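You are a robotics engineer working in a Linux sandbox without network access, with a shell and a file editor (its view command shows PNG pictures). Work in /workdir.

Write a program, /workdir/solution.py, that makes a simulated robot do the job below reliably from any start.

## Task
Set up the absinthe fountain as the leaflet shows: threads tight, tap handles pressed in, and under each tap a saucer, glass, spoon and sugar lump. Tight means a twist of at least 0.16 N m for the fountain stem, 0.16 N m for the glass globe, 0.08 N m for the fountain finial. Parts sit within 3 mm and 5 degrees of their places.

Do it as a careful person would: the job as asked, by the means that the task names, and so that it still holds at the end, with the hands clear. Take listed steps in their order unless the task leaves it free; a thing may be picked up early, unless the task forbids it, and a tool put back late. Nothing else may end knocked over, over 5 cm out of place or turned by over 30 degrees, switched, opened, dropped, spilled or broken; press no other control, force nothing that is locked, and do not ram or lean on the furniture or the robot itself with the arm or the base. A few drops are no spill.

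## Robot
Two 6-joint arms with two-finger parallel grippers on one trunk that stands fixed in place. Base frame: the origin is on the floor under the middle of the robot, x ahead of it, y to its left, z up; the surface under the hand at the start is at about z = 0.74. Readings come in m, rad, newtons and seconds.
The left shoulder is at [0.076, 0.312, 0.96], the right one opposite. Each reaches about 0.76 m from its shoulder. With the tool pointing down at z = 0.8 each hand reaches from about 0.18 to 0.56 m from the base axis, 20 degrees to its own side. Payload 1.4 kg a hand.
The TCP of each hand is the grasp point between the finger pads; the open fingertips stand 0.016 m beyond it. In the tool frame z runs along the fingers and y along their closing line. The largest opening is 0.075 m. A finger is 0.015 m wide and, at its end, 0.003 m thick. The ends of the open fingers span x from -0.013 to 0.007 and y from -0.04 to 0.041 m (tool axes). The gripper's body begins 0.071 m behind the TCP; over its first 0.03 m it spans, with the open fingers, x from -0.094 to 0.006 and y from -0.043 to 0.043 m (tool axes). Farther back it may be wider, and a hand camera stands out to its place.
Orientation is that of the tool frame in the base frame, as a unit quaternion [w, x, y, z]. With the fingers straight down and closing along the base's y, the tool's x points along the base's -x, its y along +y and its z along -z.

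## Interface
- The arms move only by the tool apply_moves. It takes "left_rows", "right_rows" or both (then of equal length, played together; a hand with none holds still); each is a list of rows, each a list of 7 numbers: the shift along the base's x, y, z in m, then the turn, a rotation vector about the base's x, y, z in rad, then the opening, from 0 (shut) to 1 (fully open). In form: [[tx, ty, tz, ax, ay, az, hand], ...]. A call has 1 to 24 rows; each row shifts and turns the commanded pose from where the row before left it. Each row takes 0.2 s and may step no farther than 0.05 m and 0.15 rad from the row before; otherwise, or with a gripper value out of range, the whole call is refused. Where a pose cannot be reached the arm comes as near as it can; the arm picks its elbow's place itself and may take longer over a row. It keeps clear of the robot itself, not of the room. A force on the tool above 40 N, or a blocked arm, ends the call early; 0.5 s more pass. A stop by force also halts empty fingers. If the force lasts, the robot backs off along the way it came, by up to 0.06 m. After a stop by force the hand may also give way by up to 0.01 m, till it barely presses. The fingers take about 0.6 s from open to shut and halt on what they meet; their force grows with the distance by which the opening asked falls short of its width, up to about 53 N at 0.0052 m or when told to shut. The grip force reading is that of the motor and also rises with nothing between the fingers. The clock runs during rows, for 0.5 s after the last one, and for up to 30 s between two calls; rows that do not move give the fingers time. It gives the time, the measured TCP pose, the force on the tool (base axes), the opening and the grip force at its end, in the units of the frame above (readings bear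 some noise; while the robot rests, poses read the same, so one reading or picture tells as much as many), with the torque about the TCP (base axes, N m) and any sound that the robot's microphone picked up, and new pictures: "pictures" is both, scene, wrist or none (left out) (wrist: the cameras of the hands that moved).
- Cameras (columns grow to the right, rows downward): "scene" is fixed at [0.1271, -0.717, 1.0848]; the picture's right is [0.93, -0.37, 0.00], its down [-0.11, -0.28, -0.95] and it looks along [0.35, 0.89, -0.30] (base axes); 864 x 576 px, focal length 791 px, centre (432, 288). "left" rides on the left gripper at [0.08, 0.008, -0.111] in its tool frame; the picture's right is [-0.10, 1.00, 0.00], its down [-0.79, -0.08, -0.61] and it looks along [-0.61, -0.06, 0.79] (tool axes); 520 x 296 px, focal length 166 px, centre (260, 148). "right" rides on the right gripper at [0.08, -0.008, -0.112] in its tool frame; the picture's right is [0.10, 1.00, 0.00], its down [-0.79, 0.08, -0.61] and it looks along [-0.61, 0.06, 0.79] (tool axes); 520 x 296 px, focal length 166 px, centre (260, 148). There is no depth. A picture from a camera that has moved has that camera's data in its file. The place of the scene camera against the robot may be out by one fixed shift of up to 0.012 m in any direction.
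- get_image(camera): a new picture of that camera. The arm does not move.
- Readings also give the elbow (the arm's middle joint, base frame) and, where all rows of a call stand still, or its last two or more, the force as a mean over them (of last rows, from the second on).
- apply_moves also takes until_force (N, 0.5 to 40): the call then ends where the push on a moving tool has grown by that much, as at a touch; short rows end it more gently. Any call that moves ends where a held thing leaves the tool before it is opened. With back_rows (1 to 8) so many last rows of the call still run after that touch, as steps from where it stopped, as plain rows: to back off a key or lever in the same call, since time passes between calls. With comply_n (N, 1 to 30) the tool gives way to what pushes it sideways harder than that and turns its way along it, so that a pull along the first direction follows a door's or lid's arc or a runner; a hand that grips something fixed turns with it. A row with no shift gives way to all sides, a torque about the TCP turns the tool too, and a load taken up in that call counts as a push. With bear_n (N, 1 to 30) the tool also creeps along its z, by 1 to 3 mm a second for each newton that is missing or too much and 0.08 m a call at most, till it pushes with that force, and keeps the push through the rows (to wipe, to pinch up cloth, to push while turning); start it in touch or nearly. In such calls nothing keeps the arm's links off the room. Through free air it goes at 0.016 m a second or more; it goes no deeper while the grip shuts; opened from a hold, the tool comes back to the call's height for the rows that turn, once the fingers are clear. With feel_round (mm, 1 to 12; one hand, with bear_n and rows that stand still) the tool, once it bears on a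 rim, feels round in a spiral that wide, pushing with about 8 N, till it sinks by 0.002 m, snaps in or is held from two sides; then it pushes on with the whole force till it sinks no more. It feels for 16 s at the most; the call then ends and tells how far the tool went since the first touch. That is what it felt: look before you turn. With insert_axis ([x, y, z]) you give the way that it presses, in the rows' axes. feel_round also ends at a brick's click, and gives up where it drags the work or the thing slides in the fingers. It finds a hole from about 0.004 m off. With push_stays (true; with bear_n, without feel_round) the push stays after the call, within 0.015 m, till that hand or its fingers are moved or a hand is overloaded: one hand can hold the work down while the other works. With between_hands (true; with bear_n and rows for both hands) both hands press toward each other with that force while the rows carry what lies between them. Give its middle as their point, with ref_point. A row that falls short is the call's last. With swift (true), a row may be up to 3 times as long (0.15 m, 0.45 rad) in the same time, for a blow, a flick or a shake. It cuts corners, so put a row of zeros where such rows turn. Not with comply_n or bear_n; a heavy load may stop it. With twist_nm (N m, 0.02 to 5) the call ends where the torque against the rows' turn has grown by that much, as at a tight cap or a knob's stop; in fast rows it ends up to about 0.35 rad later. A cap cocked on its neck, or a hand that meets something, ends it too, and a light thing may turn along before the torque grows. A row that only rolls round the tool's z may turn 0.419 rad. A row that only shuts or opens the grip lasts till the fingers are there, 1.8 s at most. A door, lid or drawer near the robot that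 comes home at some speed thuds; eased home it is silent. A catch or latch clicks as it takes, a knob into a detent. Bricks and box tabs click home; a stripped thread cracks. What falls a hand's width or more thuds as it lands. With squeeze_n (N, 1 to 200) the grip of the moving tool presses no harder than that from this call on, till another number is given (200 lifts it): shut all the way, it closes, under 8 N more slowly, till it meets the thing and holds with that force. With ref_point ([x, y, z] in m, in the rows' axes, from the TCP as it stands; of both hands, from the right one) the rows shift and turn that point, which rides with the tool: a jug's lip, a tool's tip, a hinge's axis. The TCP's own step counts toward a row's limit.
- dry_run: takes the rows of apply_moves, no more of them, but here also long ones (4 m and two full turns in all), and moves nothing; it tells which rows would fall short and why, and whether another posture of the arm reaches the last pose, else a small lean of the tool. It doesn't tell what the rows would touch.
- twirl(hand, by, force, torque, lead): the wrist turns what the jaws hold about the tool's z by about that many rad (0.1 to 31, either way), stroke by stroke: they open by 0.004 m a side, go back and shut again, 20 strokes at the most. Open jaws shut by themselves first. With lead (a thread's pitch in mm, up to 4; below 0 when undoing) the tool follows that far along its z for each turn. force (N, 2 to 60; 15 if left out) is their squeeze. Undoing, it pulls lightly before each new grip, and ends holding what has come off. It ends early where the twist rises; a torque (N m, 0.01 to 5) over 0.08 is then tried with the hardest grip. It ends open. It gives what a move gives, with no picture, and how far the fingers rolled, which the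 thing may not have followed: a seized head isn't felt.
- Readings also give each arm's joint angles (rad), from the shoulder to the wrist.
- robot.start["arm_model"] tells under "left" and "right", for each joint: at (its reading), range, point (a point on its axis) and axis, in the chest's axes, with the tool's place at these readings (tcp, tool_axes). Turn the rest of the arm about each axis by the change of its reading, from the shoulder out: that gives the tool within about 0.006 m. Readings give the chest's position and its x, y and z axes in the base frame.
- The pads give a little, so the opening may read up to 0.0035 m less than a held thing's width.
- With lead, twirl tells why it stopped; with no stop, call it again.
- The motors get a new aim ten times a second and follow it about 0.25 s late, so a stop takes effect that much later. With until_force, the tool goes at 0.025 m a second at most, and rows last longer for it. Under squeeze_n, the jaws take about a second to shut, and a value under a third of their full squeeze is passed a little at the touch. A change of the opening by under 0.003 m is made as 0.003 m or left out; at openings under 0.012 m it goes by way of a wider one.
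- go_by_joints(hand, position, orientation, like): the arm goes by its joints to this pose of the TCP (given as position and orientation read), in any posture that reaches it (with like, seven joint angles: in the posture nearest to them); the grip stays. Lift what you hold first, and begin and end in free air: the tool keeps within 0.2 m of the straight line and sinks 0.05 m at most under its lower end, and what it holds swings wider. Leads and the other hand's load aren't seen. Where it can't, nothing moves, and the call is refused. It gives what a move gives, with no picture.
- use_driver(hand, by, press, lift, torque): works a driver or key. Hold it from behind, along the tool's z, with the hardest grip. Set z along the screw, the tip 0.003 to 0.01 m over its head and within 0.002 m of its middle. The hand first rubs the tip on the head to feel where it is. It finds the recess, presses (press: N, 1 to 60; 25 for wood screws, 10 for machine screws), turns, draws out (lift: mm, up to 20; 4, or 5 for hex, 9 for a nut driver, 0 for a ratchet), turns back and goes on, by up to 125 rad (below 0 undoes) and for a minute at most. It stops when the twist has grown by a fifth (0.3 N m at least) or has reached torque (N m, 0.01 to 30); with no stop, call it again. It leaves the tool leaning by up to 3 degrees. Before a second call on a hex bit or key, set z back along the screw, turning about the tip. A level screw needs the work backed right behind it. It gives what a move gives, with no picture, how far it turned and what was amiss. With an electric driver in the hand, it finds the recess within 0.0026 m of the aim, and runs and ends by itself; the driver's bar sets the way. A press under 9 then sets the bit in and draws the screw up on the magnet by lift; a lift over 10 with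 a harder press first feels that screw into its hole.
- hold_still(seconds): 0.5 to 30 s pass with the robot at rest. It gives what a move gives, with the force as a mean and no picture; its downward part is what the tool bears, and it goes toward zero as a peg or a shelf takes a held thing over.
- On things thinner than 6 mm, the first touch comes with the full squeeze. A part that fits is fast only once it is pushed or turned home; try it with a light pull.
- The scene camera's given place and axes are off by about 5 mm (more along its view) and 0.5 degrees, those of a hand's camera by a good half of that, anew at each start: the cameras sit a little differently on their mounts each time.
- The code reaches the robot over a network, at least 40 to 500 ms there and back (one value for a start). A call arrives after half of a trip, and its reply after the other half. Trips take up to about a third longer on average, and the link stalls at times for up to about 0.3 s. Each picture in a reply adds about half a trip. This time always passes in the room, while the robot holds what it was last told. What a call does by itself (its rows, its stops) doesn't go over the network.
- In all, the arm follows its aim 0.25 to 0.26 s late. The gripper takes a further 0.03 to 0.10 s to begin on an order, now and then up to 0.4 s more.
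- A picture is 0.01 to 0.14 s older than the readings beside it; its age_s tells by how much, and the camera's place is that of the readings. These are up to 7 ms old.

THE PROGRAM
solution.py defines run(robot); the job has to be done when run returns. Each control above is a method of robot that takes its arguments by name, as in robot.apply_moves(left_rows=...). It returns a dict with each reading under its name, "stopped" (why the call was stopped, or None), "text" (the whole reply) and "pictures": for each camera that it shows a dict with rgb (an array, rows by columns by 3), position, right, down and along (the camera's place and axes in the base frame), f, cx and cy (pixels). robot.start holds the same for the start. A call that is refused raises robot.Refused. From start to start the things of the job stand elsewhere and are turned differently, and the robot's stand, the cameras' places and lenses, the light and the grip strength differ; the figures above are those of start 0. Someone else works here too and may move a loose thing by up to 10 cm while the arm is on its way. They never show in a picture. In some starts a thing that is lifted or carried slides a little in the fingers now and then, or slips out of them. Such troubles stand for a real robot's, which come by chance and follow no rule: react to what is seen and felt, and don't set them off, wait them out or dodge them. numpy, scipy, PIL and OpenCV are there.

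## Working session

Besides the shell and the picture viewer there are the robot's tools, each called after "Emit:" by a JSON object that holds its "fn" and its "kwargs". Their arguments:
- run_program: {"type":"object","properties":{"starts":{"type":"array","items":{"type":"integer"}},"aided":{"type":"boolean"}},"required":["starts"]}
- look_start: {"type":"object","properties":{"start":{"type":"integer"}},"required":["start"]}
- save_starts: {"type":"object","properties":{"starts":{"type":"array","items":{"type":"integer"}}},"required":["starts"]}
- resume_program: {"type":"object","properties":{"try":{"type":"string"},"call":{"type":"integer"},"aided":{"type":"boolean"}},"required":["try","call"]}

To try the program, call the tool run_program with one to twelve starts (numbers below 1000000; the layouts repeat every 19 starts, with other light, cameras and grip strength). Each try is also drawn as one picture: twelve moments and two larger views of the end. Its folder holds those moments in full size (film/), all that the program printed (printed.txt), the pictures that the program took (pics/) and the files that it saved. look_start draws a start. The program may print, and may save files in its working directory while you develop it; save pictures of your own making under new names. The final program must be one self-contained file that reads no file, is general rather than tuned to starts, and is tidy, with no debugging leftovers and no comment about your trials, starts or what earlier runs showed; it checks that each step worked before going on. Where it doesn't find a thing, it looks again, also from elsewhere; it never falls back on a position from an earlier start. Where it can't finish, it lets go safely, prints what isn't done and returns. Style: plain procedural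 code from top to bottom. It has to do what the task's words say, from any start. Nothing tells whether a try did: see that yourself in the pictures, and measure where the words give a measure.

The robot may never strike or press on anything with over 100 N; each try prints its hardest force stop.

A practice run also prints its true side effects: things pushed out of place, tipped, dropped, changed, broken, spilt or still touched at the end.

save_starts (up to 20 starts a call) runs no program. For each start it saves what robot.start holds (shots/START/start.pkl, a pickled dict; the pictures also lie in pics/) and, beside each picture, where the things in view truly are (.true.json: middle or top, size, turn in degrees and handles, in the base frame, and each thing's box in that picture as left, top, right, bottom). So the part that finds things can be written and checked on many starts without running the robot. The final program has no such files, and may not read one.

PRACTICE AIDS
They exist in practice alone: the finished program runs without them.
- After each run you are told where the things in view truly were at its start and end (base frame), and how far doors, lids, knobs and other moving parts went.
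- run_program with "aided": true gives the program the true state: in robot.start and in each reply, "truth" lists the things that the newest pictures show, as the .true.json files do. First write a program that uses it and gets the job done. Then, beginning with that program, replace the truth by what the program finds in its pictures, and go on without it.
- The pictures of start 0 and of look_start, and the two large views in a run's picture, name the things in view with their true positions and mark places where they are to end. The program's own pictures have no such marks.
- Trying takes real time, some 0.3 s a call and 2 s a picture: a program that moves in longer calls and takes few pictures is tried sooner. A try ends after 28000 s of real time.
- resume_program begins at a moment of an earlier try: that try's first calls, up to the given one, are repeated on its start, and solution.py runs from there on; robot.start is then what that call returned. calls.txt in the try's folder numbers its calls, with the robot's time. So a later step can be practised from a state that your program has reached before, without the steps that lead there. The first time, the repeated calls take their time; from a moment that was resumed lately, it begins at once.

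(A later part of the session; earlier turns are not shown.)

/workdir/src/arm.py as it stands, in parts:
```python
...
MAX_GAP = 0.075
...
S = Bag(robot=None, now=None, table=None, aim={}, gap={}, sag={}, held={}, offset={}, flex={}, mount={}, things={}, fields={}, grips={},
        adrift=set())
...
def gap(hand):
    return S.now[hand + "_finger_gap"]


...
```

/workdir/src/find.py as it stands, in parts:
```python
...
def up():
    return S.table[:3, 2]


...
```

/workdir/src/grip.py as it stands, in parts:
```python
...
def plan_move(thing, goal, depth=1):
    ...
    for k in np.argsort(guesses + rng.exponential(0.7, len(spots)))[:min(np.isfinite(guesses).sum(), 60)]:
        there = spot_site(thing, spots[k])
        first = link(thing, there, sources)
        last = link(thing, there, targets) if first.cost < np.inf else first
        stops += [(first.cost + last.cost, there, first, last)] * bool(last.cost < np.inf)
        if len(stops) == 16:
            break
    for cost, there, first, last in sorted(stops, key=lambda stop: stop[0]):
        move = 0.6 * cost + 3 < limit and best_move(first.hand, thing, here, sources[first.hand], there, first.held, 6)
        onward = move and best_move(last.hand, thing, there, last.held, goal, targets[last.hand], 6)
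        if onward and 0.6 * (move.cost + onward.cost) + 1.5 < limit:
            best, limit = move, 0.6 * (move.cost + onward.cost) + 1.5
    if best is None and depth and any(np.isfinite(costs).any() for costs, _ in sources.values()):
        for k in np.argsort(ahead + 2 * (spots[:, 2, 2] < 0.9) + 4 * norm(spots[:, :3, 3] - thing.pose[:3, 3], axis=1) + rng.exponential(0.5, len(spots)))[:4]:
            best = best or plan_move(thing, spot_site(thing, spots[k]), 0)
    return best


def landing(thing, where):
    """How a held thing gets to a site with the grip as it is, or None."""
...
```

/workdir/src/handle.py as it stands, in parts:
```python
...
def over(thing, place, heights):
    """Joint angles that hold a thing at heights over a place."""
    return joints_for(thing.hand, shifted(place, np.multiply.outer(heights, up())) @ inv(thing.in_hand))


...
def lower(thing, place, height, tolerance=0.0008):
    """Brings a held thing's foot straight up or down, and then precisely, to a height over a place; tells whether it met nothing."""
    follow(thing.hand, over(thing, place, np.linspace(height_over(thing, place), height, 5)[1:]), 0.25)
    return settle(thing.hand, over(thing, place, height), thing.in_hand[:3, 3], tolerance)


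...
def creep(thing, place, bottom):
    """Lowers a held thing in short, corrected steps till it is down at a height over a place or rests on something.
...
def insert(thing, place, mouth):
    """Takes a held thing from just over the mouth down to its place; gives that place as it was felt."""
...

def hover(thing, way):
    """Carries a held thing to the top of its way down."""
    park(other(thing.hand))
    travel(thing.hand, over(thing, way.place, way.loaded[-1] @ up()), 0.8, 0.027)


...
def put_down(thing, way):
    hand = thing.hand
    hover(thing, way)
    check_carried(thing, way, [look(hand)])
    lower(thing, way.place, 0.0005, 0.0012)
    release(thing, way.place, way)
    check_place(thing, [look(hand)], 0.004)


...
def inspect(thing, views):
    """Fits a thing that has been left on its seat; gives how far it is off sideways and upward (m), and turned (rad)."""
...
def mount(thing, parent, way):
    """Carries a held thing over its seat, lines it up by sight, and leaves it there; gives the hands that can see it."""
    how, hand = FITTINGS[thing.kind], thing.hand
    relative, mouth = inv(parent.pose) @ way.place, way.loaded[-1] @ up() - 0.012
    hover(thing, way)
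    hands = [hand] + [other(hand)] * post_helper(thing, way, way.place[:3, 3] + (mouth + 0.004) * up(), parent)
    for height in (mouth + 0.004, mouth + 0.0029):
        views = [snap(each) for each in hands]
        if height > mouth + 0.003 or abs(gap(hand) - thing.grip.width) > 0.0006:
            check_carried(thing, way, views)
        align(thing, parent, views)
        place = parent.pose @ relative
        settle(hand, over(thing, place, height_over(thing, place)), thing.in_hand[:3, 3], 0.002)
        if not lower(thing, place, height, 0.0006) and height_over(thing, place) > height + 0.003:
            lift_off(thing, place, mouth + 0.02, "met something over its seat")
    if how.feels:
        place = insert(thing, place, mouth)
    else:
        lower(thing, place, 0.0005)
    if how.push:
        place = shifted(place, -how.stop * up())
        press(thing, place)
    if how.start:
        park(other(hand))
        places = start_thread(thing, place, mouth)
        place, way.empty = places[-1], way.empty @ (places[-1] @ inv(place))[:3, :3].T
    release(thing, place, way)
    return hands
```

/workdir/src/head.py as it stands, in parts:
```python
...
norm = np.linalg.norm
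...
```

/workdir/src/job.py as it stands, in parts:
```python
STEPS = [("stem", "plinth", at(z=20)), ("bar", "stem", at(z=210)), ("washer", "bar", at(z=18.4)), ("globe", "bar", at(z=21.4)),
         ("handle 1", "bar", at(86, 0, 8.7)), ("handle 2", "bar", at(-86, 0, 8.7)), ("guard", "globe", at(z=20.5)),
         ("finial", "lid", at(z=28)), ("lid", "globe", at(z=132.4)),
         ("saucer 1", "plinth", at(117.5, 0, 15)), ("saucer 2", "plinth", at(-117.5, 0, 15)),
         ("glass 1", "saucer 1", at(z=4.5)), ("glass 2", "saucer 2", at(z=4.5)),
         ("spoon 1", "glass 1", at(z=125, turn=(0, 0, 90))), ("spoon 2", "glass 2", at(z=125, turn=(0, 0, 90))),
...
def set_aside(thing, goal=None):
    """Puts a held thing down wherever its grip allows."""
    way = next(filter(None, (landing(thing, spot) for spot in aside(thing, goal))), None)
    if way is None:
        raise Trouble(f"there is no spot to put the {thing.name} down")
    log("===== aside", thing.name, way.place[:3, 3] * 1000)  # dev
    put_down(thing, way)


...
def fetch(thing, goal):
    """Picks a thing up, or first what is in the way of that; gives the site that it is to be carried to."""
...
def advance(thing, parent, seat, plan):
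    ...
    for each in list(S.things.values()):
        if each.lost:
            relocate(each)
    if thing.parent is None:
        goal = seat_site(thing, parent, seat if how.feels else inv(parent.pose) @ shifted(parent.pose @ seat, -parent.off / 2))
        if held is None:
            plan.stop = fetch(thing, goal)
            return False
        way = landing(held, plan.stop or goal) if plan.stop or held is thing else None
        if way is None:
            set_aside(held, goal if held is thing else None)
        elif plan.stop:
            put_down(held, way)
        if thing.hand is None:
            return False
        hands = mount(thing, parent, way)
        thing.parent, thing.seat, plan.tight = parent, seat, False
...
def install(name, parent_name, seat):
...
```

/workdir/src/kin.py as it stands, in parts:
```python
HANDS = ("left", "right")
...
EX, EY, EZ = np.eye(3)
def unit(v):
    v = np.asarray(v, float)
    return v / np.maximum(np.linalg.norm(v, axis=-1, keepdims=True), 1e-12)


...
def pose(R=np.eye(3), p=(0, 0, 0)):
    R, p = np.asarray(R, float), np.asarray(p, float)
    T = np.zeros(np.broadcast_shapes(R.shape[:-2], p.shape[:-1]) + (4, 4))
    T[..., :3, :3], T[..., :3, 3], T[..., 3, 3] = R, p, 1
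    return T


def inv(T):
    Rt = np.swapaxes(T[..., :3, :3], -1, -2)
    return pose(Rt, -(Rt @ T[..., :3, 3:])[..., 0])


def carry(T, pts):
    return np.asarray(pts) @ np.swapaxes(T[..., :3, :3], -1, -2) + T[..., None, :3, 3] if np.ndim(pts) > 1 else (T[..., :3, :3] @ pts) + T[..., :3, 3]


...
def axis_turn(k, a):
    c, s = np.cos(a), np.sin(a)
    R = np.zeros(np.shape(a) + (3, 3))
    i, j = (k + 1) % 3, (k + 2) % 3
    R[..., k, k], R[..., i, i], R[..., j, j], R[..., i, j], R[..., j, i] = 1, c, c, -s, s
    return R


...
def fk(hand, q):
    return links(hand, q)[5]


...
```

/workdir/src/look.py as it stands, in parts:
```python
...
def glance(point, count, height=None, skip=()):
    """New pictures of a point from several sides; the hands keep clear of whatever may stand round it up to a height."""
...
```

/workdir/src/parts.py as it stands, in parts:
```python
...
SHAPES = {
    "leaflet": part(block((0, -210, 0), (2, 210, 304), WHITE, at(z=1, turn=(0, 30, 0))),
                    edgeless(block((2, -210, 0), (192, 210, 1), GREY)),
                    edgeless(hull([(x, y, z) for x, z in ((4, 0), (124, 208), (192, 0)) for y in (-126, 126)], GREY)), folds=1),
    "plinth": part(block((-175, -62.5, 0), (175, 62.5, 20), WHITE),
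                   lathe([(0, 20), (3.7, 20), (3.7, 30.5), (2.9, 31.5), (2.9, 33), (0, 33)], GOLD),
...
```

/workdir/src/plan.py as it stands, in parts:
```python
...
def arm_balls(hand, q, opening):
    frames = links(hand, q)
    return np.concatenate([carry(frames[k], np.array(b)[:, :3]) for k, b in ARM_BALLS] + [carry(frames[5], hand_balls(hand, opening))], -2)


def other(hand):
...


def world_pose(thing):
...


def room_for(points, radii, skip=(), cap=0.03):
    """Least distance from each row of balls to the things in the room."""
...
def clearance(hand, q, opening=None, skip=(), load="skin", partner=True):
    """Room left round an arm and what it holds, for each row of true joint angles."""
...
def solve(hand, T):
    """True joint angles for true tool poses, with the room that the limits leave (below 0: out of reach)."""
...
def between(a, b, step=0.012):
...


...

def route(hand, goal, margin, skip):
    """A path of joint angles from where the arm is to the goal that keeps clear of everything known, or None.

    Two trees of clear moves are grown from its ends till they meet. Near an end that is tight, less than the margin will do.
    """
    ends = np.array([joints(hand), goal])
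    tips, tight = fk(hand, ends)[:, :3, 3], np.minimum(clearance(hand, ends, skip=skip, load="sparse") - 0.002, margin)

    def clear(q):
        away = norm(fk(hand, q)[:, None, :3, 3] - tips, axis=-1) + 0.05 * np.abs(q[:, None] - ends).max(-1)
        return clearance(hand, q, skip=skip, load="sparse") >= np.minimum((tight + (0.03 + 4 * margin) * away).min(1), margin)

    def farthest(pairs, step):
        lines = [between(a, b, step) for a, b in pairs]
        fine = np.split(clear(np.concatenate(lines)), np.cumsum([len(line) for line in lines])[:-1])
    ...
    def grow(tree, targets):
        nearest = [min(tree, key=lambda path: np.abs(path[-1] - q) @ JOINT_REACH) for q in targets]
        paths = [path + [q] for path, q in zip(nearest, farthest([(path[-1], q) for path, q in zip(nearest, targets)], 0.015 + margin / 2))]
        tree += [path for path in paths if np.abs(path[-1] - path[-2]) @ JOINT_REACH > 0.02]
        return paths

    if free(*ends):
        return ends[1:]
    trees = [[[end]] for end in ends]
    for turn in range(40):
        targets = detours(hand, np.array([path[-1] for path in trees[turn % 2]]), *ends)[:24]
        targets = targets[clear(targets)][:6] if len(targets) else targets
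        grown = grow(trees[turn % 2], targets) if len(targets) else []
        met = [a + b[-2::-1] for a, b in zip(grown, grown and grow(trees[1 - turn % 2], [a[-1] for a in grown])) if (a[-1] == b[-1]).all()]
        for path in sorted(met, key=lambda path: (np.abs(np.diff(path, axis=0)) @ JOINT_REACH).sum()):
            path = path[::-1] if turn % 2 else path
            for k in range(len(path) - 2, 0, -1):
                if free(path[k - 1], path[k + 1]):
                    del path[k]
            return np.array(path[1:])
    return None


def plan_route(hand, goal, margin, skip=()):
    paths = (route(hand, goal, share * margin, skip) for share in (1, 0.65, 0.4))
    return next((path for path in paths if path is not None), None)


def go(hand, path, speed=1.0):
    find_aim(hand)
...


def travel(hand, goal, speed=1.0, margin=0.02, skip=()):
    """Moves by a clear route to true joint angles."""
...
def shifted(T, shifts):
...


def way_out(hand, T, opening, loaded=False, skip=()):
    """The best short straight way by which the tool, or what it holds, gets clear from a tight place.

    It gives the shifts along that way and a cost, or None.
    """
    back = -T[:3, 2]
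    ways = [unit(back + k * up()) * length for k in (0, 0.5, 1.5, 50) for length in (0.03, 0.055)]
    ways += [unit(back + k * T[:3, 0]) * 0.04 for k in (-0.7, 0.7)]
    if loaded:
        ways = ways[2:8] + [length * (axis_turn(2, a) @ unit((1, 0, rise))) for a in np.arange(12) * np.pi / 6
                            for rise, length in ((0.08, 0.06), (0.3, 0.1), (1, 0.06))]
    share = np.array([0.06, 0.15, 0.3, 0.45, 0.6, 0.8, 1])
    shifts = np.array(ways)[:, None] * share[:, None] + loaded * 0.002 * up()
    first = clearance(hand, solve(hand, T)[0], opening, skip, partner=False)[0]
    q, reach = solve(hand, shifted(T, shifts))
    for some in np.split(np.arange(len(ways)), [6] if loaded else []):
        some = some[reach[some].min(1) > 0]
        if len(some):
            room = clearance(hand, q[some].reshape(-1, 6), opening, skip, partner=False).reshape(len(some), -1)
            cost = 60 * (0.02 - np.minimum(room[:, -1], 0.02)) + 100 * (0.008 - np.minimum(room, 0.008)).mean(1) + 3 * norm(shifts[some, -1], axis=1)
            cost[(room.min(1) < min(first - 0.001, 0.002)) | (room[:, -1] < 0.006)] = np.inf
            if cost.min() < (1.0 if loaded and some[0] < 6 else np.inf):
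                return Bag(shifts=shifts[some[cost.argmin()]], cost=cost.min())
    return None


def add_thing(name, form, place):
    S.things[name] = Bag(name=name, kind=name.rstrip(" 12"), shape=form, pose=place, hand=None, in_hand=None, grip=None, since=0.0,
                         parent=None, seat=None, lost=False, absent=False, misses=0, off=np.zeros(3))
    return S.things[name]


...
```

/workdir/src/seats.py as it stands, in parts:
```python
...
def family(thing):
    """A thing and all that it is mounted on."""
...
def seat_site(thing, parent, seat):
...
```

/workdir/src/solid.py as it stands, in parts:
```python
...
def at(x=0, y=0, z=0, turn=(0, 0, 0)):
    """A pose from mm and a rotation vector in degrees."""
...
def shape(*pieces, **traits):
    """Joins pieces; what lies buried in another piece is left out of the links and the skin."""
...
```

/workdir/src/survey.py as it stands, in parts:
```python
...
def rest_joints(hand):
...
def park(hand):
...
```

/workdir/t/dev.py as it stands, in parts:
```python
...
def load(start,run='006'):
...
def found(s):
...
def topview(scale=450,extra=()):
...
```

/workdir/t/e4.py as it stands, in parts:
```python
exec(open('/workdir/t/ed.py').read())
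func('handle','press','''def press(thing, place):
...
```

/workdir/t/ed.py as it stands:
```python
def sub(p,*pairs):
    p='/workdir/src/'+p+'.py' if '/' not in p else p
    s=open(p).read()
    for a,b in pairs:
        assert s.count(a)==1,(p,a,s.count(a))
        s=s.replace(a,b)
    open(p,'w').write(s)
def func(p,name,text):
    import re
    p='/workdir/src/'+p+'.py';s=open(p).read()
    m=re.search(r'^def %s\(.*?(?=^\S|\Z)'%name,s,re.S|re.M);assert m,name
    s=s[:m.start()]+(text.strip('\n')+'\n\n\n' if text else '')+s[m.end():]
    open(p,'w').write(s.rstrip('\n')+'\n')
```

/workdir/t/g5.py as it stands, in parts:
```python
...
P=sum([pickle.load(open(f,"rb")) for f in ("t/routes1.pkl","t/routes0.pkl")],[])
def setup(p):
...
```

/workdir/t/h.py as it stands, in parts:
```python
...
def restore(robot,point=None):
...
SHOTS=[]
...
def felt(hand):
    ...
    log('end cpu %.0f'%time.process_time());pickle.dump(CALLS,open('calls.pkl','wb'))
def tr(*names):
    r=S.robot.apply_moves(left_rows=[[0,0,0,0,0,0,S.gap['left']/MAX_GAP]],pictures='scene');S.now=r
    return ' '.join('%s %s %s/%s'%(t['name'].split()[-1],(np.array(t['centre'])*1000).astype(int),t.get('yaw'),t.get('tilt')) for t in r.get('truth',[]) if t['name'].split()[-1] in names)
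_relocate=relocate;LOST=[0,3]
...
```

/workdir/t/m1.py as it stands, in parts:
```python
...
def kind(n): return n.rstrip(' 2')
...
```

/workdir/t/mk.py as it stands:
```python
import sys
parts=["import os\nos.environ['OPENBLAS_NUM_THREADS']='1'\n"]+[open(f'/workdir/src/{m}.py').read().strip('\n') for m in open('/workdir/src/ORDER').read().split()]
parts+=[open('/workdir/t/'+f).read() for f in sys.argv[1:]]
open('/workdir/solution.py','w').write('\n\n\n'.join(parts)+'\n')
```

```bash
cd /workdir; cat > t/g7.py <<'EOF'
__name__='x'
exec(open('/workdir/t/g5.py').read())
ims=[]
for i in (610,298,649):
    p=P[i];setup(p);h=p['hand'];t=S.held[h];t.pose=fk(h,p['a'])@t.in_hand
    ims.append(topview(600,[arm_balls(h,p['a'],.02),carry(fk(h,p['b'])@t.in_hand,t.shape.skin)])[:, :620])
    T=fk(h,p['a']);print(i,t.name,'contact',carry(inv(t.in_hand),np.zeros(3)))
    for d in [EX,-EX,EY,-EY,EZ,unit(EZ-EX),unit(EZ+EY),unit(EZ-EY)]:
        q,r=solve(h,shifted(T,np.outer([0,.02,.04,.07,.1,.15],d)));print(d.round(1),(clearance(h,q)*1000).round(),r.round(2))
cv2.imwrite('t/a.png',np.hstack(ims)[...,::-1])
EOF
python3 t/g7.py
```

```text
610 stem contact [0.013 0.    0.088]
[1. 0. 0.] [ 10.  -7. -13. -12. -13. -28.] [ 0.15  0.13 -0.26 -1.85 -3.58 -6.76]
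[-1. -0. -0.] [10.  8. -0.  5. 16. 15.] [0.15 0.18 0.2  0.24 0.28 0.33]
[0. 1. 0.] [10.  9. 15. 11.  7.  1.] [ 0.15  0.15 -0.83 -2.86 -5.02 -8.92]
[-0. -1. -0.] [ 10.  -2. -22. -37. -43. -43.] [0.15 0.16 0.17 0.18 0.19 0.2 ]
[0. 0. 1.] [10.  9.  4. -1. -1. 25.] [ 0.15  0.16  0.16  0.17  0.18 -0.74]
[-0.7  0.   0.7] [10.  5. -1. 13. 30. 30.] [0.15 0.17 0.19 0.22 0.25 0.3 ]
[0.  0.7 0.7] [10.  7.  5. -1. -0. 28.] [ 0.15  0.15 -0.28 -1.88 -3.63 -6.85]
[ 0.  -0.7  0.7] [ 10.   4. -10. -14. -13.  -1.] [0.15 0.16 0.17 0.18 0.19 0.2 ]
298 stem contact [-0.012  0.     0.095]
[1. 0. 0.] [ 17.   9.   1.  -4.  -8. -14.] [ 0.23  0.21 -0.9  -3.16 -5.56 -9.85]
[-1. -0. -0.] [17. 18. 16. -1. -1. 14.] [0.23 0.26 0.28 0.31 0.35 0.4 ]
[0. 1. 0.] [17. 26. 26. 20. 18. 14.] [ 0.23  0.23  0.23 -0.52 -1.77 -4.15]
[-0. -1. -0.] [ 17.  -3. -23. -49. -57. -60.] [0.23 0.24 0.24 0.25 0.24 0.15]
[0. 0. 1.] [17. 17. 17. 15.  2. -1.] [ 0.23  0.24  0.25  0.26  0.19 -0.82]
[-0.7  0.   0.7] [17. 18. 12. -1.  7. 30.] [0.23 0.25 0.27 0.3  0.33 0.37]
[0.  0.7 0.7] [17. 30. 27. 26. 24. 17.] [ 0.23  0.24  0.24 -0.26 -1.41 -3.62]
[ 0.  -0.7  0.7] [ 17.   3. -11. -32. -37. -26.] [0.23 0.24 0.25 0.26 0.27 0.23]
649 glass 1 contact [-0.009  0.     0.055]
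[1. 0. 0.] [ 28.  11.   1. -10. -20. -23.] [ 0.23 -0.29 -1.26 -2.83 -4.55 -7.72]
[-1. -0. -0.] [28. 30. 30. 30. 17. 16.] [0.23 0.24 0.26 0.28 0.31 0.34]
[0. 1. 0.] [28. 30. 30. 30. 28. 25.] [  0.23  -0.69  -2.05  -4.22  -6.53 -10.73]
[-0. -1. -0.] [28. 25. 22. 19. -5. -7.] [0.23 0.23 0.24 0.25 0.26 0.27]
[0. 0. 1.] [28. 30. 26. 27. 30. 30.] [ 0.23  0.19  0.12 -0.12 -0.65 -1.85]
[-0.7  0.   0.7] [28. 30. 30. 30. 30. 30.] [0.23 0.24 0.25 0.27 0.29 0.32]
[0.  0.7 0.7] [28. 30. 30. 30. 30. 30.] [ 0.23 -0.39 -1.45 -3.18 -5.05 -8.5 ]
[ 0.  -0.7  0.7] [28. 30. 28. 28. 22. -2.] [0.23 0.23 0.24 0.25 0.26 0.27]
```

View /workdir/t/a.png

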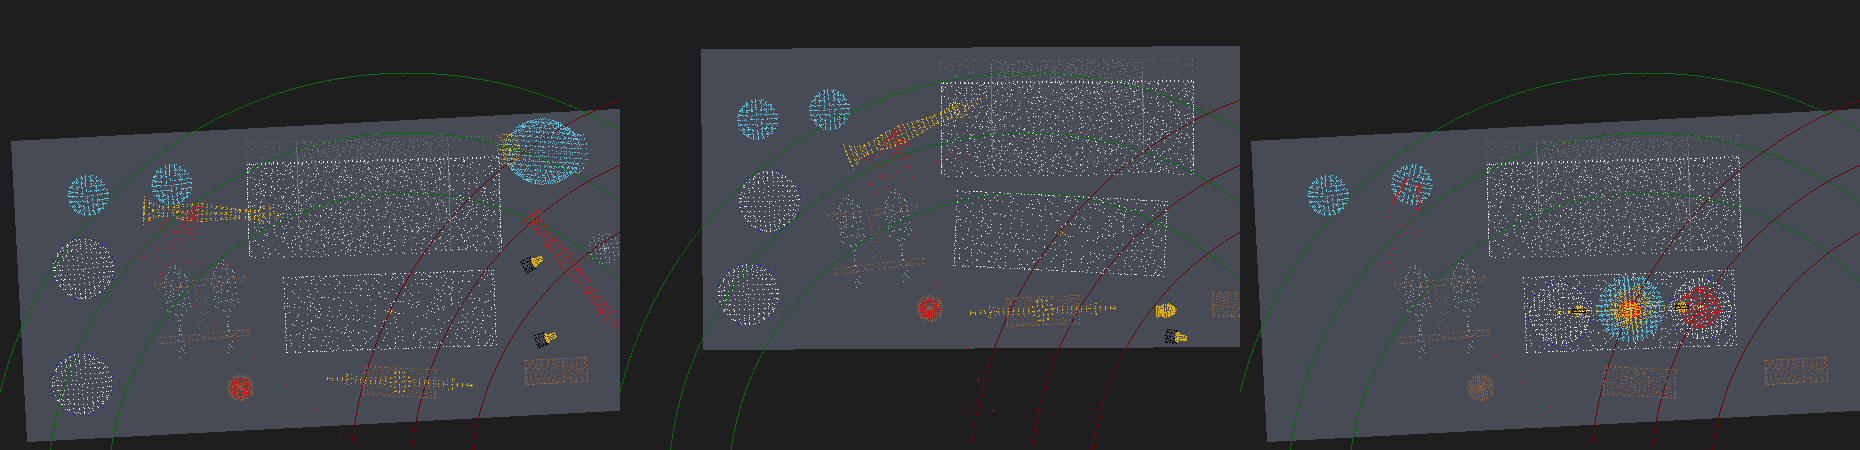

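```bash
cd /workdir; python3 - <<'EOF'
exec(open('/workdir/t/ed.py').read())
sub('plan',("def route(hand, goal, margin, skip):","def route(hand, goal, margin, skip, care):"),
("Near an end that is tight, less than the margin will do.","Near an end that is tight, and with less care, less than the margin will do."),
('np.minimum(clearance(hand, ends, skip=skip, load="sparse") - 0.002, margin)','np.minimum(clearance(hand, ends, skip=skip, load="sparse") - 0.002, margin * care)'),
("np.minimum((tight + (0.03 + 4 * margin) * away).min(1), margin)","np.minimum((tight + 0.13 * care * away).min(1), margin * (1 + care) / 2)"),
("0.015 + margin / 2))]","0.013 + margin * care / 2))]"),
("for turn in range(40):","for turn in range(int(12 / care)):"),
("paths = (route(hand, goal, share * margin, skip) for share in (1, 0.65, 0.4))","paths = (route(hand, goal, margin, skip, care) for care in (1, 0.5, 0.25, 0.15))"))
EOF
python3 t/g5.py "[610,649,650,652,653,679,712,766,787,829,910,952,1012,1015,298,409,220,106,13,1]"
```

```text
610 2 stem carry left 11.7s n5 L4.0 room -1
649 2 glass 1 carry left 2.8s n4 L1.4 room -3
650 2 glass 1 back left 4.8s n5 L1.4 room -5
652 2 glass 2 carry left 1.6s n4 L1.5 room 0
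653 2 glass 2 back left 4.2s n4 L1.1 room -6
679 4 globe carry left 2.3s n3 L1.1 room -1
787 8 stem carry left 8.3s n4 L1.9 room -7
910 12 stem carry left 11.0s FAIL
952 12 glass 1 carry left 2.9s n5 L1.7 room -3
1012 14 saucer 2 carry left 3.2s n6 L2.9 room 0
1015 14 glass 1 carry left 3.8s n6 L1.7 room 0
409 13 glass 1 carry left 2.4s n5 L2.0 room -0
220 7 glass 1 carry left 2.7s n6 L1.9 room 0
106 3 glass 2 carry left 1.5s n3 L1.5 room 0
20 fails 1.0 time 69.064000747 direct 0 meanL 1.9271692531348836 worst room -0.00661305007304255
```

```bash
cd /workdir; sed -i 's/for i in (610,298,649)/for i in (910,787)/' t/g7.py; python3 t/g7.py; python3 t/g5.py "[910,910,910,787,787]"
```

```text
910 stem contact [-0.009  0.     0.103]
[1. 0. 0.] [ 11.  -3.  -7. -11. -17. -22.] [ 0.33  0.31  0.15 -1.75 -4.   -8.05]
[-1. -0. -0.] [11. -1. -1. 14. 13. 12.] [0.33 0.35 0.36 0.39 0.41 0.45]
[0. 1. 0.] [11.  6.  0. -6.  2. 13.] [ 0.33  0.32  0.31  0.12 -1.1  -3.69]
[-0. -1. -0.] [ 11.   0. -20. -32. -38. -38.] [0.33 0.34 0.34 0.35 0.36 0.38]
[0. 0. 1.] [11.  1. -0. -1.  8. 30.] [ 0.33  0.34  0.34  0.36  0.37 -0.22]
[-0.7  0.   0.7] [11. -1. -1. 25. 30. 30.] [0.33 0.35 0.36 0.38 0.41 0.44]
[0.  0.7 0.7] [11.  4. -0. -1.  2. 24.] [ 0.33  0.33  0.33  0.18 -0.84 -3.3 ]
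[ 0.  -0.7  0.7] [11.  4. -8. -6. -2. 12.] [0.33 0.34 0.35 0.36 0.38 0.4 ]
787 stem contact [0.009 0.    0.137]
[1. 0. 0.] [12.  2. -4. -7. -7. -9.] [ 0.19  0.05 -1.2  -3.33 -5.6  -9.67]
[-1. -0. -0.] [12. -1.  1. -5. -7. 14.] [0.19 0.21 0.23 0.26 0.29 0.35]
[0. 1. 0.] [ 12.  -3. -11. -12. -12.  -7.] [ 0.19  0.18 -0.26 -1.69 -3.25 -6.13]
[-0. -1. -0.] [ 12.  10.   6. -12. -22. -36.] [0.19 0.19 0.2  0.21 0.22 0.23]
[0. 0. 1.] [12.  1. -1. -0. 11. 30.] [ 0.19  0.19  0.2   0.21 -0.12 -1.38]
[-0.7  0.   0.7] [12. -1. -1. -1.  0. 25.] [0.19 0.21 0.22 0.25 0.28 0.32]
[0.  0.7 0.7] [12.  4.  2. 16.  1.  4.] [ 0.19  0.19 -0.12 -1.26 -2.64 -5.24]
[ 0.  -0.7  0.7] [12.  3. -1. -1. -5. -3.] [0.19 0.2  0.21 0.22 0.23 0.25]
910 12 stem carry left 2.2s n4 L2.1 room -0
910 12 stem carry left 12.7s FAIL
910 12 stem carry left 13.2s FAIL
787 8 stem carry left 4.6s n4 L2.1 room -2
787 8 stem carry left 4.3s n4 L2.7 room 0
5 fails 2.0 time 37.047370785000005 direct 0 meanL 2.298795818972505 worst room -0.002263219767291451
```

View /workdir/t/a.png

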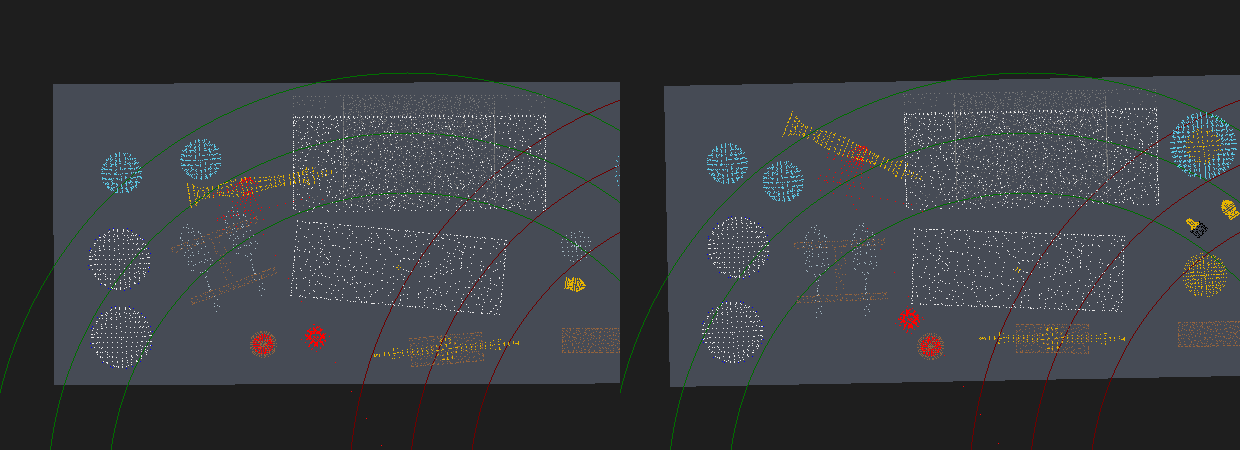

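```bash
cd /workdir; python3 - <<'EOF'
exec(open('/workdir/t/ed.py').read())
sub('plan',('''            return np.array(path[1:])
    return None''','''            if clearance(hand, np.concatenate([between(a, b, 0.006) for a, b in zip(path, path[1:])]), skip=skip).min() > min(tight.min() - 0.002, 0.003):
                return np.array(path[1:])
    return None'''))
func('plan','way_out','''
def way_out(hand, T, opening, loaded=False, skip=()):
    """The best short straight way by which the tool gets clear from a tight place, or what it holds gets to where it can rise.

    It gives the shifts along that way and a cost, or None.
    """
    back = -T[:3, 2]
    ways = [unit(back + k * up()) * length for k in (0, 0.5, 1.5, 50) for length in (0.03, 0.055)]
    ways += [unit(back + k * T[:3, 0]) * 0.04 for k in (-0.7, 0.7)]
    if loaded:
        ways = ways[2:8] + [length * (axis_turn(2, a) @ unit((1, 0, rise))) for a in np.arange(18) * np.pi / 9
                            for rise, length in ((0.08, 0.07), (0.15, 0.13), (0.4, 0.1), (1, 0.06))]
    shifts = np.array(ways)[:, None] * np.array([0.06, 0.15, 0.3, 0.45, 0.6, 0.8, 1])[:, None] + loaded * 0.002 * up()
    first = clearance(hand, solve(hand, T)[0], opening, skip, partner=False)[0]
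    q, reach = solve(hand, shifted(T, shifts))
    for some in np.split(np.arange(len(ways)), [6] if loaded else []):
        some = some[reach[some].min(1) > 0]
        some = some[clearance(hand, q[some, -1], opening, skip, partner=False) > 0.006] if len(some) else some
        if len(some) and loaded:
            cargo = carry(shifted(T, shifts[some, -1:] + np.outer((0.02, 0.04, 0.07), up())) @ S.held[hand].in_hand, S.held[hand].shape.skin[::2])
            some = some[room_for(cargo, 0.0, (*skip, S.held[hand].name)).min(1) > 0.004]
        if len(some):
            room = clearance(hand, q[some].reshape(-1, 6), opening, skip, partner=False).reshape(len(some), -1)
            cost = 60 * (0.02 - np.minimum(room[:, -1], 0.02)) + 100 * (0.008 - np.minimum(room, 0.008)).mean(1) + 3 * norm(shifts[some, -1], axis=1)
            cost[room.min(1) < min(first - 0.001, 0.002)] = np.inf
            if cost.min() < (1.0 if loaded and some[0] < 6 else np.inf):
                return Bag(shifts=shifts[some[cost.argmin()]], cost=cost.min())
    return None
''')
EOF
cat > t/g8.py <<'EOF'
exec(open('/workdir/t/dev.py').read())
class Picked(Exception): pass
def pick(thing,move): raise Picked(thing,move)
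for s in eval(sys.argv[1]):
    found(s);pl=S.things['plinth'];J={h:rest_joints(h) for h in HANDS};joints=lambda h:J[h]
    if pl.pose[1,0]>0: pl.pose=pl.pose@at(turn=(0,0,180))
    for n,p,seat in STEPS:
        t=S.things[n];par=S.things[p];t0=time.process_time();out=[]
        if n in sys.argv[2].split(',') or sys.argv[2]=='all':
            goal=seat_site(t,par,seat)
            for k in range(5):
                log=lambda *a:None;told=lambda m:''
                try: fetch(t,goal)
                except Picked as e: th,m=e.args
                except Trouble as e: out.append('NONE');break
                pit=lambda w:np.degrees(np.arcsin(-(w.place@m.grip.frame)[2,2]))
                Q=lambda w,sh:solve(m.hand,shifted(w.place@m.grip.frame,sh))[0]
                th.pose=m.start.place;th.in_hand=inv(m.grip.frame);S.held[m.hand]=th;J[m.hand]=Q(m.start,m.start.loaded[-1]);S.gap[m.hand]=S.now[m.hand+'_finger_gap']=m.grip.width
                r=plan_route(m.hand,Q(m.end,m.end.loaded[-1]),.027);S.held[m.hand]=None;J[m.hand]=rest_joints(m.hand)
                out.append('%s%s c%.1f z%.0f p%.0f/%.0f%s'%(th.name+' ' if th is not t else '',m.hand[0],m.cost,m.grip.contact[2]*1000,pit(m.start),pit(m.end),' NOROUTE'*(r is None)))
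                th.pose=m.end.place
                if m.site is goal: break
            if len(out)>1 or sys.argv[2]!='all' or 'NO' in out[0] or m.cost>7: print('%2d %-9s %4.1fs %s'%(s,n,time.process_time()-t0,' => '.join(out)),flush=True)
        t.pose=par.pose@seat;t.parent=par
        if n=='finial': del S.things[n];par.kind='crowned lid';par.shape=SHAPES[par.kind]
EOF
(timeout 570 python3 t/g8.py "range(0,19,2)" stem > t/g8_0.txt 2>&1 &) ; timeout 570 python3 t/g8.py "range(1,19,2)" stem; sleep 60; cat t/g8_0.txt
```

```text
 1 stem       8.5s l c4.3 z85 p70/46 => l c4.0 z129 p62/14
 3 stem       0.9s l c0.8 z206 p21/20
 5 stem       0.8s l c1.0 z166 p14/14
 7 stem       0.6s l c0.6 z205 p40/40
 9 stem       4.1s saucer 1 l c2.6 z16 p34/34 => glass 1 l c2.0 z52 p32/32 => NONE
11 stem      17.7s l c2.6 z94 p61/75 NOROUTE => l c1.4 z99 p62/22
13 stem       5.4s l c1.9 z96 p61/59 => l c2.5 z96 p63/26
15 stem       0.7s l c0.8 z206 p20/20
17 stem       1.0s l c0.7 z205 p38/38
 0 stem       2.3s l c1.6 z97 p47/45 => r c1.3 z94 p68/19
 2 stem       2.8s l c5.2 z87 p51/76 => r c1.5 z89 p76/10
 4 stem      17.0s glass 1 l c2.9 z99 p34/34 => l c3.3 z88 p55/19 => l c0.6 z206 p68/68
 6 stem       0.7s l c0.7 z205 p40/40
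 8 stem       2.9s l c5.8 z132 p55/21 => l c0.7 z204 p45/45
10 stem      39.5s glass 1 l c1.7 z55 p29/28 => l c3.2 z90 p60/24 => l c0.6 z204 p45/45
12 stem       2.5s l c2.2 z98 p66/14 => l c0.7 z206 p68/68
14 stem      27.1s glass 2 l c2.3 z45 p51/50 => l c3.0 z98 p67/12 => l c0.6 z206 p68/68
16 stem       0.9s l c0.7 z204 p45/45
18 stem       0.6s l c0.7 z204 p45/45
```

```bash
cd /workdir; grep -v "\] place \|\] hold \|\] align\|checkpoint\|stroke" runs/036_start5/log.txt | cut -c1-200 | head -60; python3 -c "
import json
for t in json.load(open('shots/5/pics/000_scene.true.json'))['things']: print({k:v for k,v in t.items() if k!='box'})" | cut -c1-170
```

```text
    0 ===== saucer 1 left c2.9 at [ 0.  48.  15.9] w5/13 p35/36 to [476.1 109.4 754.6] final
   21   shut, expected 4.6 F[-1.8 -0.6  0.7] M[0.0, 0.01, 0.02] gap 3.6 grip 29
   82   [13] inspect saucer 1 d[-0.7 0.2 -2.1] r[0.7 0. -0. ] sup [27 28] [112 124]
   82   [15] inspect plinth d[0.5 1.2 0.1] r[0. -0. -0.] sup [31 43] [150 216]
   82   off [-1.1 -1.  -2.1] 0.7 deg
   83 plinth [481 224 756] -90.0/0 saucer [417 741 750] -84.0/0 saucer [478 106 765] -133.0/0
   83 ===== saucer 2 left c3.0 at [ 0.  46.9 15.1] w4/10 p36/36 to [477.4 343.5 754.8] final
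   89 TROUBLE no clear way for the left arm
   89 ===== saucer 2 left c3.0 at [ 0.  46.9 15.1] w4/10 p36/36 to [477.4 343.5 754.8] final
   89 TROUBLE no clear way for the left arm
   89 ===== saucer 2 left c3.1 at [ 0.  46.9 15.1] w4/10 p36/35 to [477.4 343.5 754.8] final
  130   shut, expected 3.9 F[0.3 1.3 0.1] M[-0.01, -0.02, 0.0] gap 2.6 grip 29
  176   [30] inspect saucer 2 d[-0.2 0.3 -2.4] r[0.1 -0.4 0. ] sup [31 28] [107 128]
  176   [32] inspect plinth d[0.2 1.1 0.4] r[0. 0. -0.] sup [27 38] [177 180]
  176   off [-0.4 -0.7 -2.8] 0.5 deg
  178 plinth [481 224 756] -90.0/0 saucer [480 343 765] -154.0/0 saucer [478 106 765] -133.0/0
  178 ===== glass 1 left c3.6 at [  0.    0.  100.6] w64/75 p20/20 to [475.6 107.5 757. ] final
  204   shut, expected 64.1 F[1.  0.7 0.1] M[-0.08, 0.03, 0.05] gap 65.3 grip 34
  256   settle blocked [-1.5  2.  -2.1] [-6.7  5.  -8.4] F[ 1.2 -0.2 -0.3] M[0.04, -0.01, -0.02] gap 65.3 grip 34
  265   [47] inspect glass 1 d[0. -0.5 1.7] r[0.4 0.3 -0. ] sup [18 32] [237 175]
  265   [49] inspect saucer 1 d[0.3 -0.1 -0.1] r[-0.1 0. -0. ] sup [39 29] [184 111]
  265   off [0.2 0.1 1.8] 0.6 deg
  266 plinth [481 224 756] -90.0/0 glass [665 591 802] 6.0/0 glass [476 105 822] -41.0/0
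  266 ===== glass 2 left c3.3 at [ 0.   0.  91.8] w64/75 p23/23 to [475.3 342.6 755.9] final
  300   shut, expected 64.3 F[ 0.1 -0.3  0.2] M[0.0, 0.02, 0.05] gap 64.4 grip 36
  340   settle blocked [-3.  -0.8 -3. ] [-7.  -2.5 -9.6] F[-0.1 -0.6 -0.3] M[-0.01, 0.01, 0.01] gap 61.7 grip 33
  349   [64] inspect glass 2 d[0.4 -0.7 0.4] r[0.3 0.3 -0. ] sup [11 27] [246 109]
  349   [66] inspect saucer 2 d[0.6 0. 0.3] r[0. 0. 0.] sup [36 25] [148 179]
  349   off [-0.  -0.4  0.1] 0.4 deg
  351 plinth [481 224 756] -90.0/0 glass [482 345 822] -30.0/0 glass [476 105 822] -41.0/0
  351 ===== spoon 1 left c1.3 at [-51.6   0.    1. ] w11/33 p40/41 to [476.4 110.2 879.1] final
  383   shut, expected 10.7 F[ 0.  -0.3 -0.2] M[-0.02, -0.03, 0.02] gap 9.9 grip 33
  436   [81] inspect spoon 1 d[0.2 1.2 1.2] r[1.4 -0.4 1.1] sup [29 29] [132 151]
  436   [83] inspect glass 1 d[0. -0.1 0.1] r[0. 0. 0.] sup [18 30] [245  50]
  436   off [0.6 1.8 1.1] 1.8 deg
  437 plinth [481 224 756] -90.0/0 spoon [526 564 753] 178.0/0 spoon [445 108 886] -180.0/0
  437 ===== spoon 2 left c1.4 at [-56.1   0.    1. ] w11/25 p44/44 to [476.2 345.7 878. ] final
  470   shut, expected 10.9 F[ 0.2 -0.  -0. ] M[-0.02, -0.01, 0.01] gap 9.9 grip 27
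  507   settle blocked [-2.5  0.  -2.3] [-6.5 -0.5 -9.4] F[-2.2 -0.4  0.8] M[0.02, -0.05, -0.01] gap 9.9 grip 27
  514   [98] inspect spoon 2 d[0.9 -0.1 1.5] r[0.8 0.1 0.2] sup [35 37] [155 157]
  514   [100] inspect glass 2 d[0.1 0.1 0.3] r[-0. 0. -0.] sup [21 24] [247 129]
  514   off [0.9 0.4 1.2] 0.9 deg
  515 plinth [481 224 756] -90.0/0 spoon [451 345 886] 180.0/0 spoon [445 108 886] -180.0/0
  515 ===== sugar 1 right c3.6 at [ 0.   0.  11.7] w16/28 p49/49 to [476.9 110.2 881.7] final
  543   shut, expected 15.6 F[-0.3 -0.2  0.2] M[0.01, 0.02, 0.0] gap 15.8 grip 7
  588   [115] inspect sugar 1 d[-0.1 -1.2 -1.2] r[-0.1 0.4 -2.2] sup [69 15] [37 21]
  588   [117] inspect spoon 1 d[0.1 -0.  0. ] r[-0. -0. 0.] sup [37 30] [241 103]
  588   off [ 0.  -1.6 -1.2] 2.2 deg
  589 plinth [481 224 756] -90.0/0 lump [ 474 -186  752] -92.0/0 lump [477 104 895] 90.0/0
  589 ===== sugar 2 right c2.0 at [ 0.  0. 12.] w16/24 p83/83 to [346.2  46.3 738.1] stop
  615   shut, expected 15.6 F[-0.5  0.2 -0.1] M[0.0, -0.02, 0.0] gap 15.8 grip 6
  632 ===== sugar 2 left c3.0 at [ 0.   0.  11.9] w16/28 p71/69 to [478.  347.3 880.3] final
  663   shut, expected 15.6 F[-0.1  0.1 -0.1] M[0.04, 0.02, 0.02] gap 15.8 grip 7
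  719   [137] inspect sugar 2 d[-0.5 0.4 -0.7] r[0.4 0.3 1.5] sup [64 30] [53 37]
  719   [139] inspect spoon 2 d[-0.2 -0.1 0.6] r[0. -0.1 -0.2] sup [38 27] [231 177]
  719   off [ 1.   0.9 -1.4] 1.8 deg
  720 plinth [481 224 756] -90.0/0 lump [484 345 895] 90.0/0 lump [477 104 895] 90.0/0
  720 ===== finial right c2.9 at [ 0.  0. 18.] w22/44 p48/43 to [491.4 -20.7 767.7] final
  744   shut, expected 21.6 F[-0.1 -0.3  0.5] M[-0.01, 0.02, 0.01] gap 20.8 grip 26
  783   dab [0. 0. 0.] [-0.2  1.   0. ] h 0.9 mouth 4.1 F[-1.6 -0.4  0.8] M[0.0, 0.02, 0.0] gap 20.8 grip 26
{'name': 'marble plinth', 'centre': [0.481, 0.224, 0.756], 'size': [0.35, 0.125, 0.033], 'yaw': -90.0, 'tilt': 0, 'foot_top_z': [0.74, 0.773]}
{'name': 'tap bar', 'centre': [0.351, 0.246, 0.777], 'size': [0.242, 0.036, 0.034], 'yaw': -85.0, 'tilt': 0, 'foot_top_z': [0.76, 0.794]}
{'name': 'rubber washer', 'centre': [0.35, 0.442, 0.757], 'size': [0.032, 0.032, 0.003], 'yaw': -110.0, 'tilt': 0, 'foot_top_z': [0.756, 0.759]}
{'name': 'ice guard', 'centre': [0.468, -0.293, 0.796], 'size': [0.05, 0.05, 0.113], 'yaw': 174.0, 'tilt': 0, 'foot_top_z': [0.74, 0.853]}
{'name': 'fountain lid', 'centre': [0.493, -0.024, 0.758], 'size': [0.073, 0.073, 0.037], 'yaw': -107.0, 'tilt': 0, 'foot_top_z': [0.74, 0.777]}
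{'name': 'bistro saucer', 'centre': [0.417, 0.741, 0.75], 'size': [0.104, 0.101, 0.02], 'yaw': -84.0, 'tilt': 0, 'foot_top_z': [0.74, 0.76]}
{'name': 'absinthe glass', 'centre': [0.665, 0.591, 0.802], 'size': [0.07, 0.068, 0.125], 'yaw': 6.0, 'tilt': 0, 'foot_top_z': [0.74, 0.865]}
{'name': 'absinthe spoon', 'centre': [0.526, 0.564, 0.753], 'size': [0.16, 0.042, 0.002], 'yaw': 178.0, 'tilt': 0, 'foot_top_z': [0.752, 0.754]}
{'name': 'sugar lump', 'centre': [0.474, -0.186, 0.752], 'size': [0.016, 0.016, 0.016], 'yaw': -92.0, 'tilt': 0, 'foot_top_z': [0.744, 0.76]}
{'name': 'bistro saucer', 'centre': [0.547, 0.713, 0.75], 'size': [0.104, 0.101, 0.02], 'yaw': -97.0, 'tilt': 0, 'foot_top_z': [0.74, 0.76]}
{'name': 'absinthe glass', 'centre': [0.67, 0.727, 0.802], 'size': [0.07, 0.068, 0.125], 'yaw': 0.0, 'tilt': 0, 'foot_top_z': [0.74, 0.865]}
{'name': 'absinthe spoon', 'centre': [0.523, 0.484, 0.753], 'size': [0.16, 0.042, 0.002], 'yaw': 178.0, 'tilt': 0, 'foot_top_z': [0.752, 0.754]}
{'name': 'sugar lump', 'centre': [0.482, -0.219, 0.752], 'size': [0.016, 0.016, 0.016], 'yaw': -62.0, 'tilt': 0, 'foot_top_z': [0.744, 0.76]}
{'name': 'fountain stem', 'centre': [0.718, 0.498, 0.86], 'size': [0.046, 0.046, 0.24], 'yaw': -155.0, 'tilt': 0, 'foot_top_z': [0.74, 0.98]}
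{'name': 'glass globe', 'centre': [0.679, -0.152, 0.797], 'size': [0.112, 0.109, 0.14], 'yaw': 169.0, 'tilt': 66, 'foot_top_z': [0.718, 0.875]}
{'name': 'fountain finial', 'centre': [0.545, -0.116, 0.751], 'size': [0.022, 0.022, 0.033], 'yaw': -4.0, 'tilt': 90, 'foot_top_z': [0.74, 0.762]}
```

```bash
cd /workdir; python3 - <<'EOF'
exec(open('/workdir/t/ed.py').read())
sub('handle',('''    if how.feels:
        place = insert(thing, place, mouth)
    else:
        lower(thing, place, 0.0005)
''','''    if how.feels:
        place = insert(thing, place, mouth)
    else:
        aside = creep(thing, place, -0.002)
        log("  crept", aside * 1000, (world_pose(thing)[:3, 3] - place[:3, 3]) * 1000, felt(hand))  # dev
'''),
('''def hover(thing, way):
    """Carries a held thing to the top of its way down."""
    park(other(thing.hand))
    travel(thing.hand, over(thing, way.place, way.loaded[-1] @ up()), 0.8, 0.027)
''','''def approach(thing, where):
    """How a held thing gets from here to a site, with a clear path to the top of its way down; or None."""
    park(other(thing.hand))
    way = landing(thing, where)
    if way:
        way.path = plan_route(thing.hand, over(thing, way.place, way.loaded[-1] @ up()), 0.027)
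    return way if way and way.path is not None else None
'''),
('''    hand = thing.hand
    hover(thing, way)
''','''    hand = thing.hand
    go(hand, way.path, 0.8)
'''),
("    hover(thing, way)\n    hands =","    go(hand, way.path, 0.8)\n    hands ="))
sub('job',("(landing(thing, spot) for spot in aside(thing, goal))","(approach(thing, spot) for spot in aside(thing, goal))"),
("way = landing(held, plan.stop or goal)","way = approach(held, plan.stop or goal)"))
sub('grip',('''        move = 0.6 * cost + 3 < limit and best_move''','''        move = max(first.cost, last.cost) + 2.5 < limit and best_move'''),
('''        if onward and 0.6 * (move.cost + onward.cost) + 1.5 < limit:
            best, limit = move, 0.6 * (move.cost + onward.cost) + 1.5
''','''        total = np.hypot(move.cost, onward.cost) + 2 if onward else np.inf
        if total < limit:
            best, limit = move, total
'''))
sub('t/h.py',("def tr(*names):\n","def truth_now():\n    S.now=r=S.robot.apply_moves(left_rows=[[0,0,0,0,0,0,S.gap['left']/MAX_GAP]],right_rows=[[0,0,0,0,0,0,S.gap['right']/MAX_GAP]],pictures='both');return r.get('truth',[])\ndef tr(*names):\n"),
("(np.array(t['centre'])*1000).astype(int)","np.rint(np.array(t['centre'])*1000).astype(int)"))
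EOF
cat > t/x24.py <<'EOF'
def ghost_tower():
    ghosts={n:add_thing('ghost '+n,S.things[n].shape,np.eye(4)) for n,p,seat in STEPS[:2]+STEPS[3:6]}
    for n,p,seat in STEPS[:2]+STEPS[3:6]: ghosts[n].pose=(ghosts[p].pose if p in ghosts else S.things[p].pose)@seat;ghosts[n].since=1e9
def main(robot):
    restore(robot);ghost_tower();data=[]
    for n,p,seat in STEPS[9:]:
        try: install(n,p,seat)
        except (Trouble,Impasse) as e: log('FAILED',n,e);break
        t=S.things[n];first=len(SHOTS)
        if t.kind in('saucer','glass'):
            V=glance(carry(t.pose,np.array([0,0,.015])),4,skip=[x.name for x in family(t)]);kept=t.pose;inspect(t,V);t.pose=kept
        T=truth_now();data.append((n,first,len(SHOTS),T));pickle.dump(data,open('truth.pkl','wb'))
        log(' '.join('%s %s %s/%s'%(x['name'].split()[-1],np.rint(np.array(x['centre'])*1000).astype(int),x.get('yaw'),x.get('tilt')) for x in T if x['name'].split()[-1] in('plinth',t.kind.replace('sugar','lump'))))
EOF
python3 t/mk.py h.py x24.py
```

```text
(no output)
```

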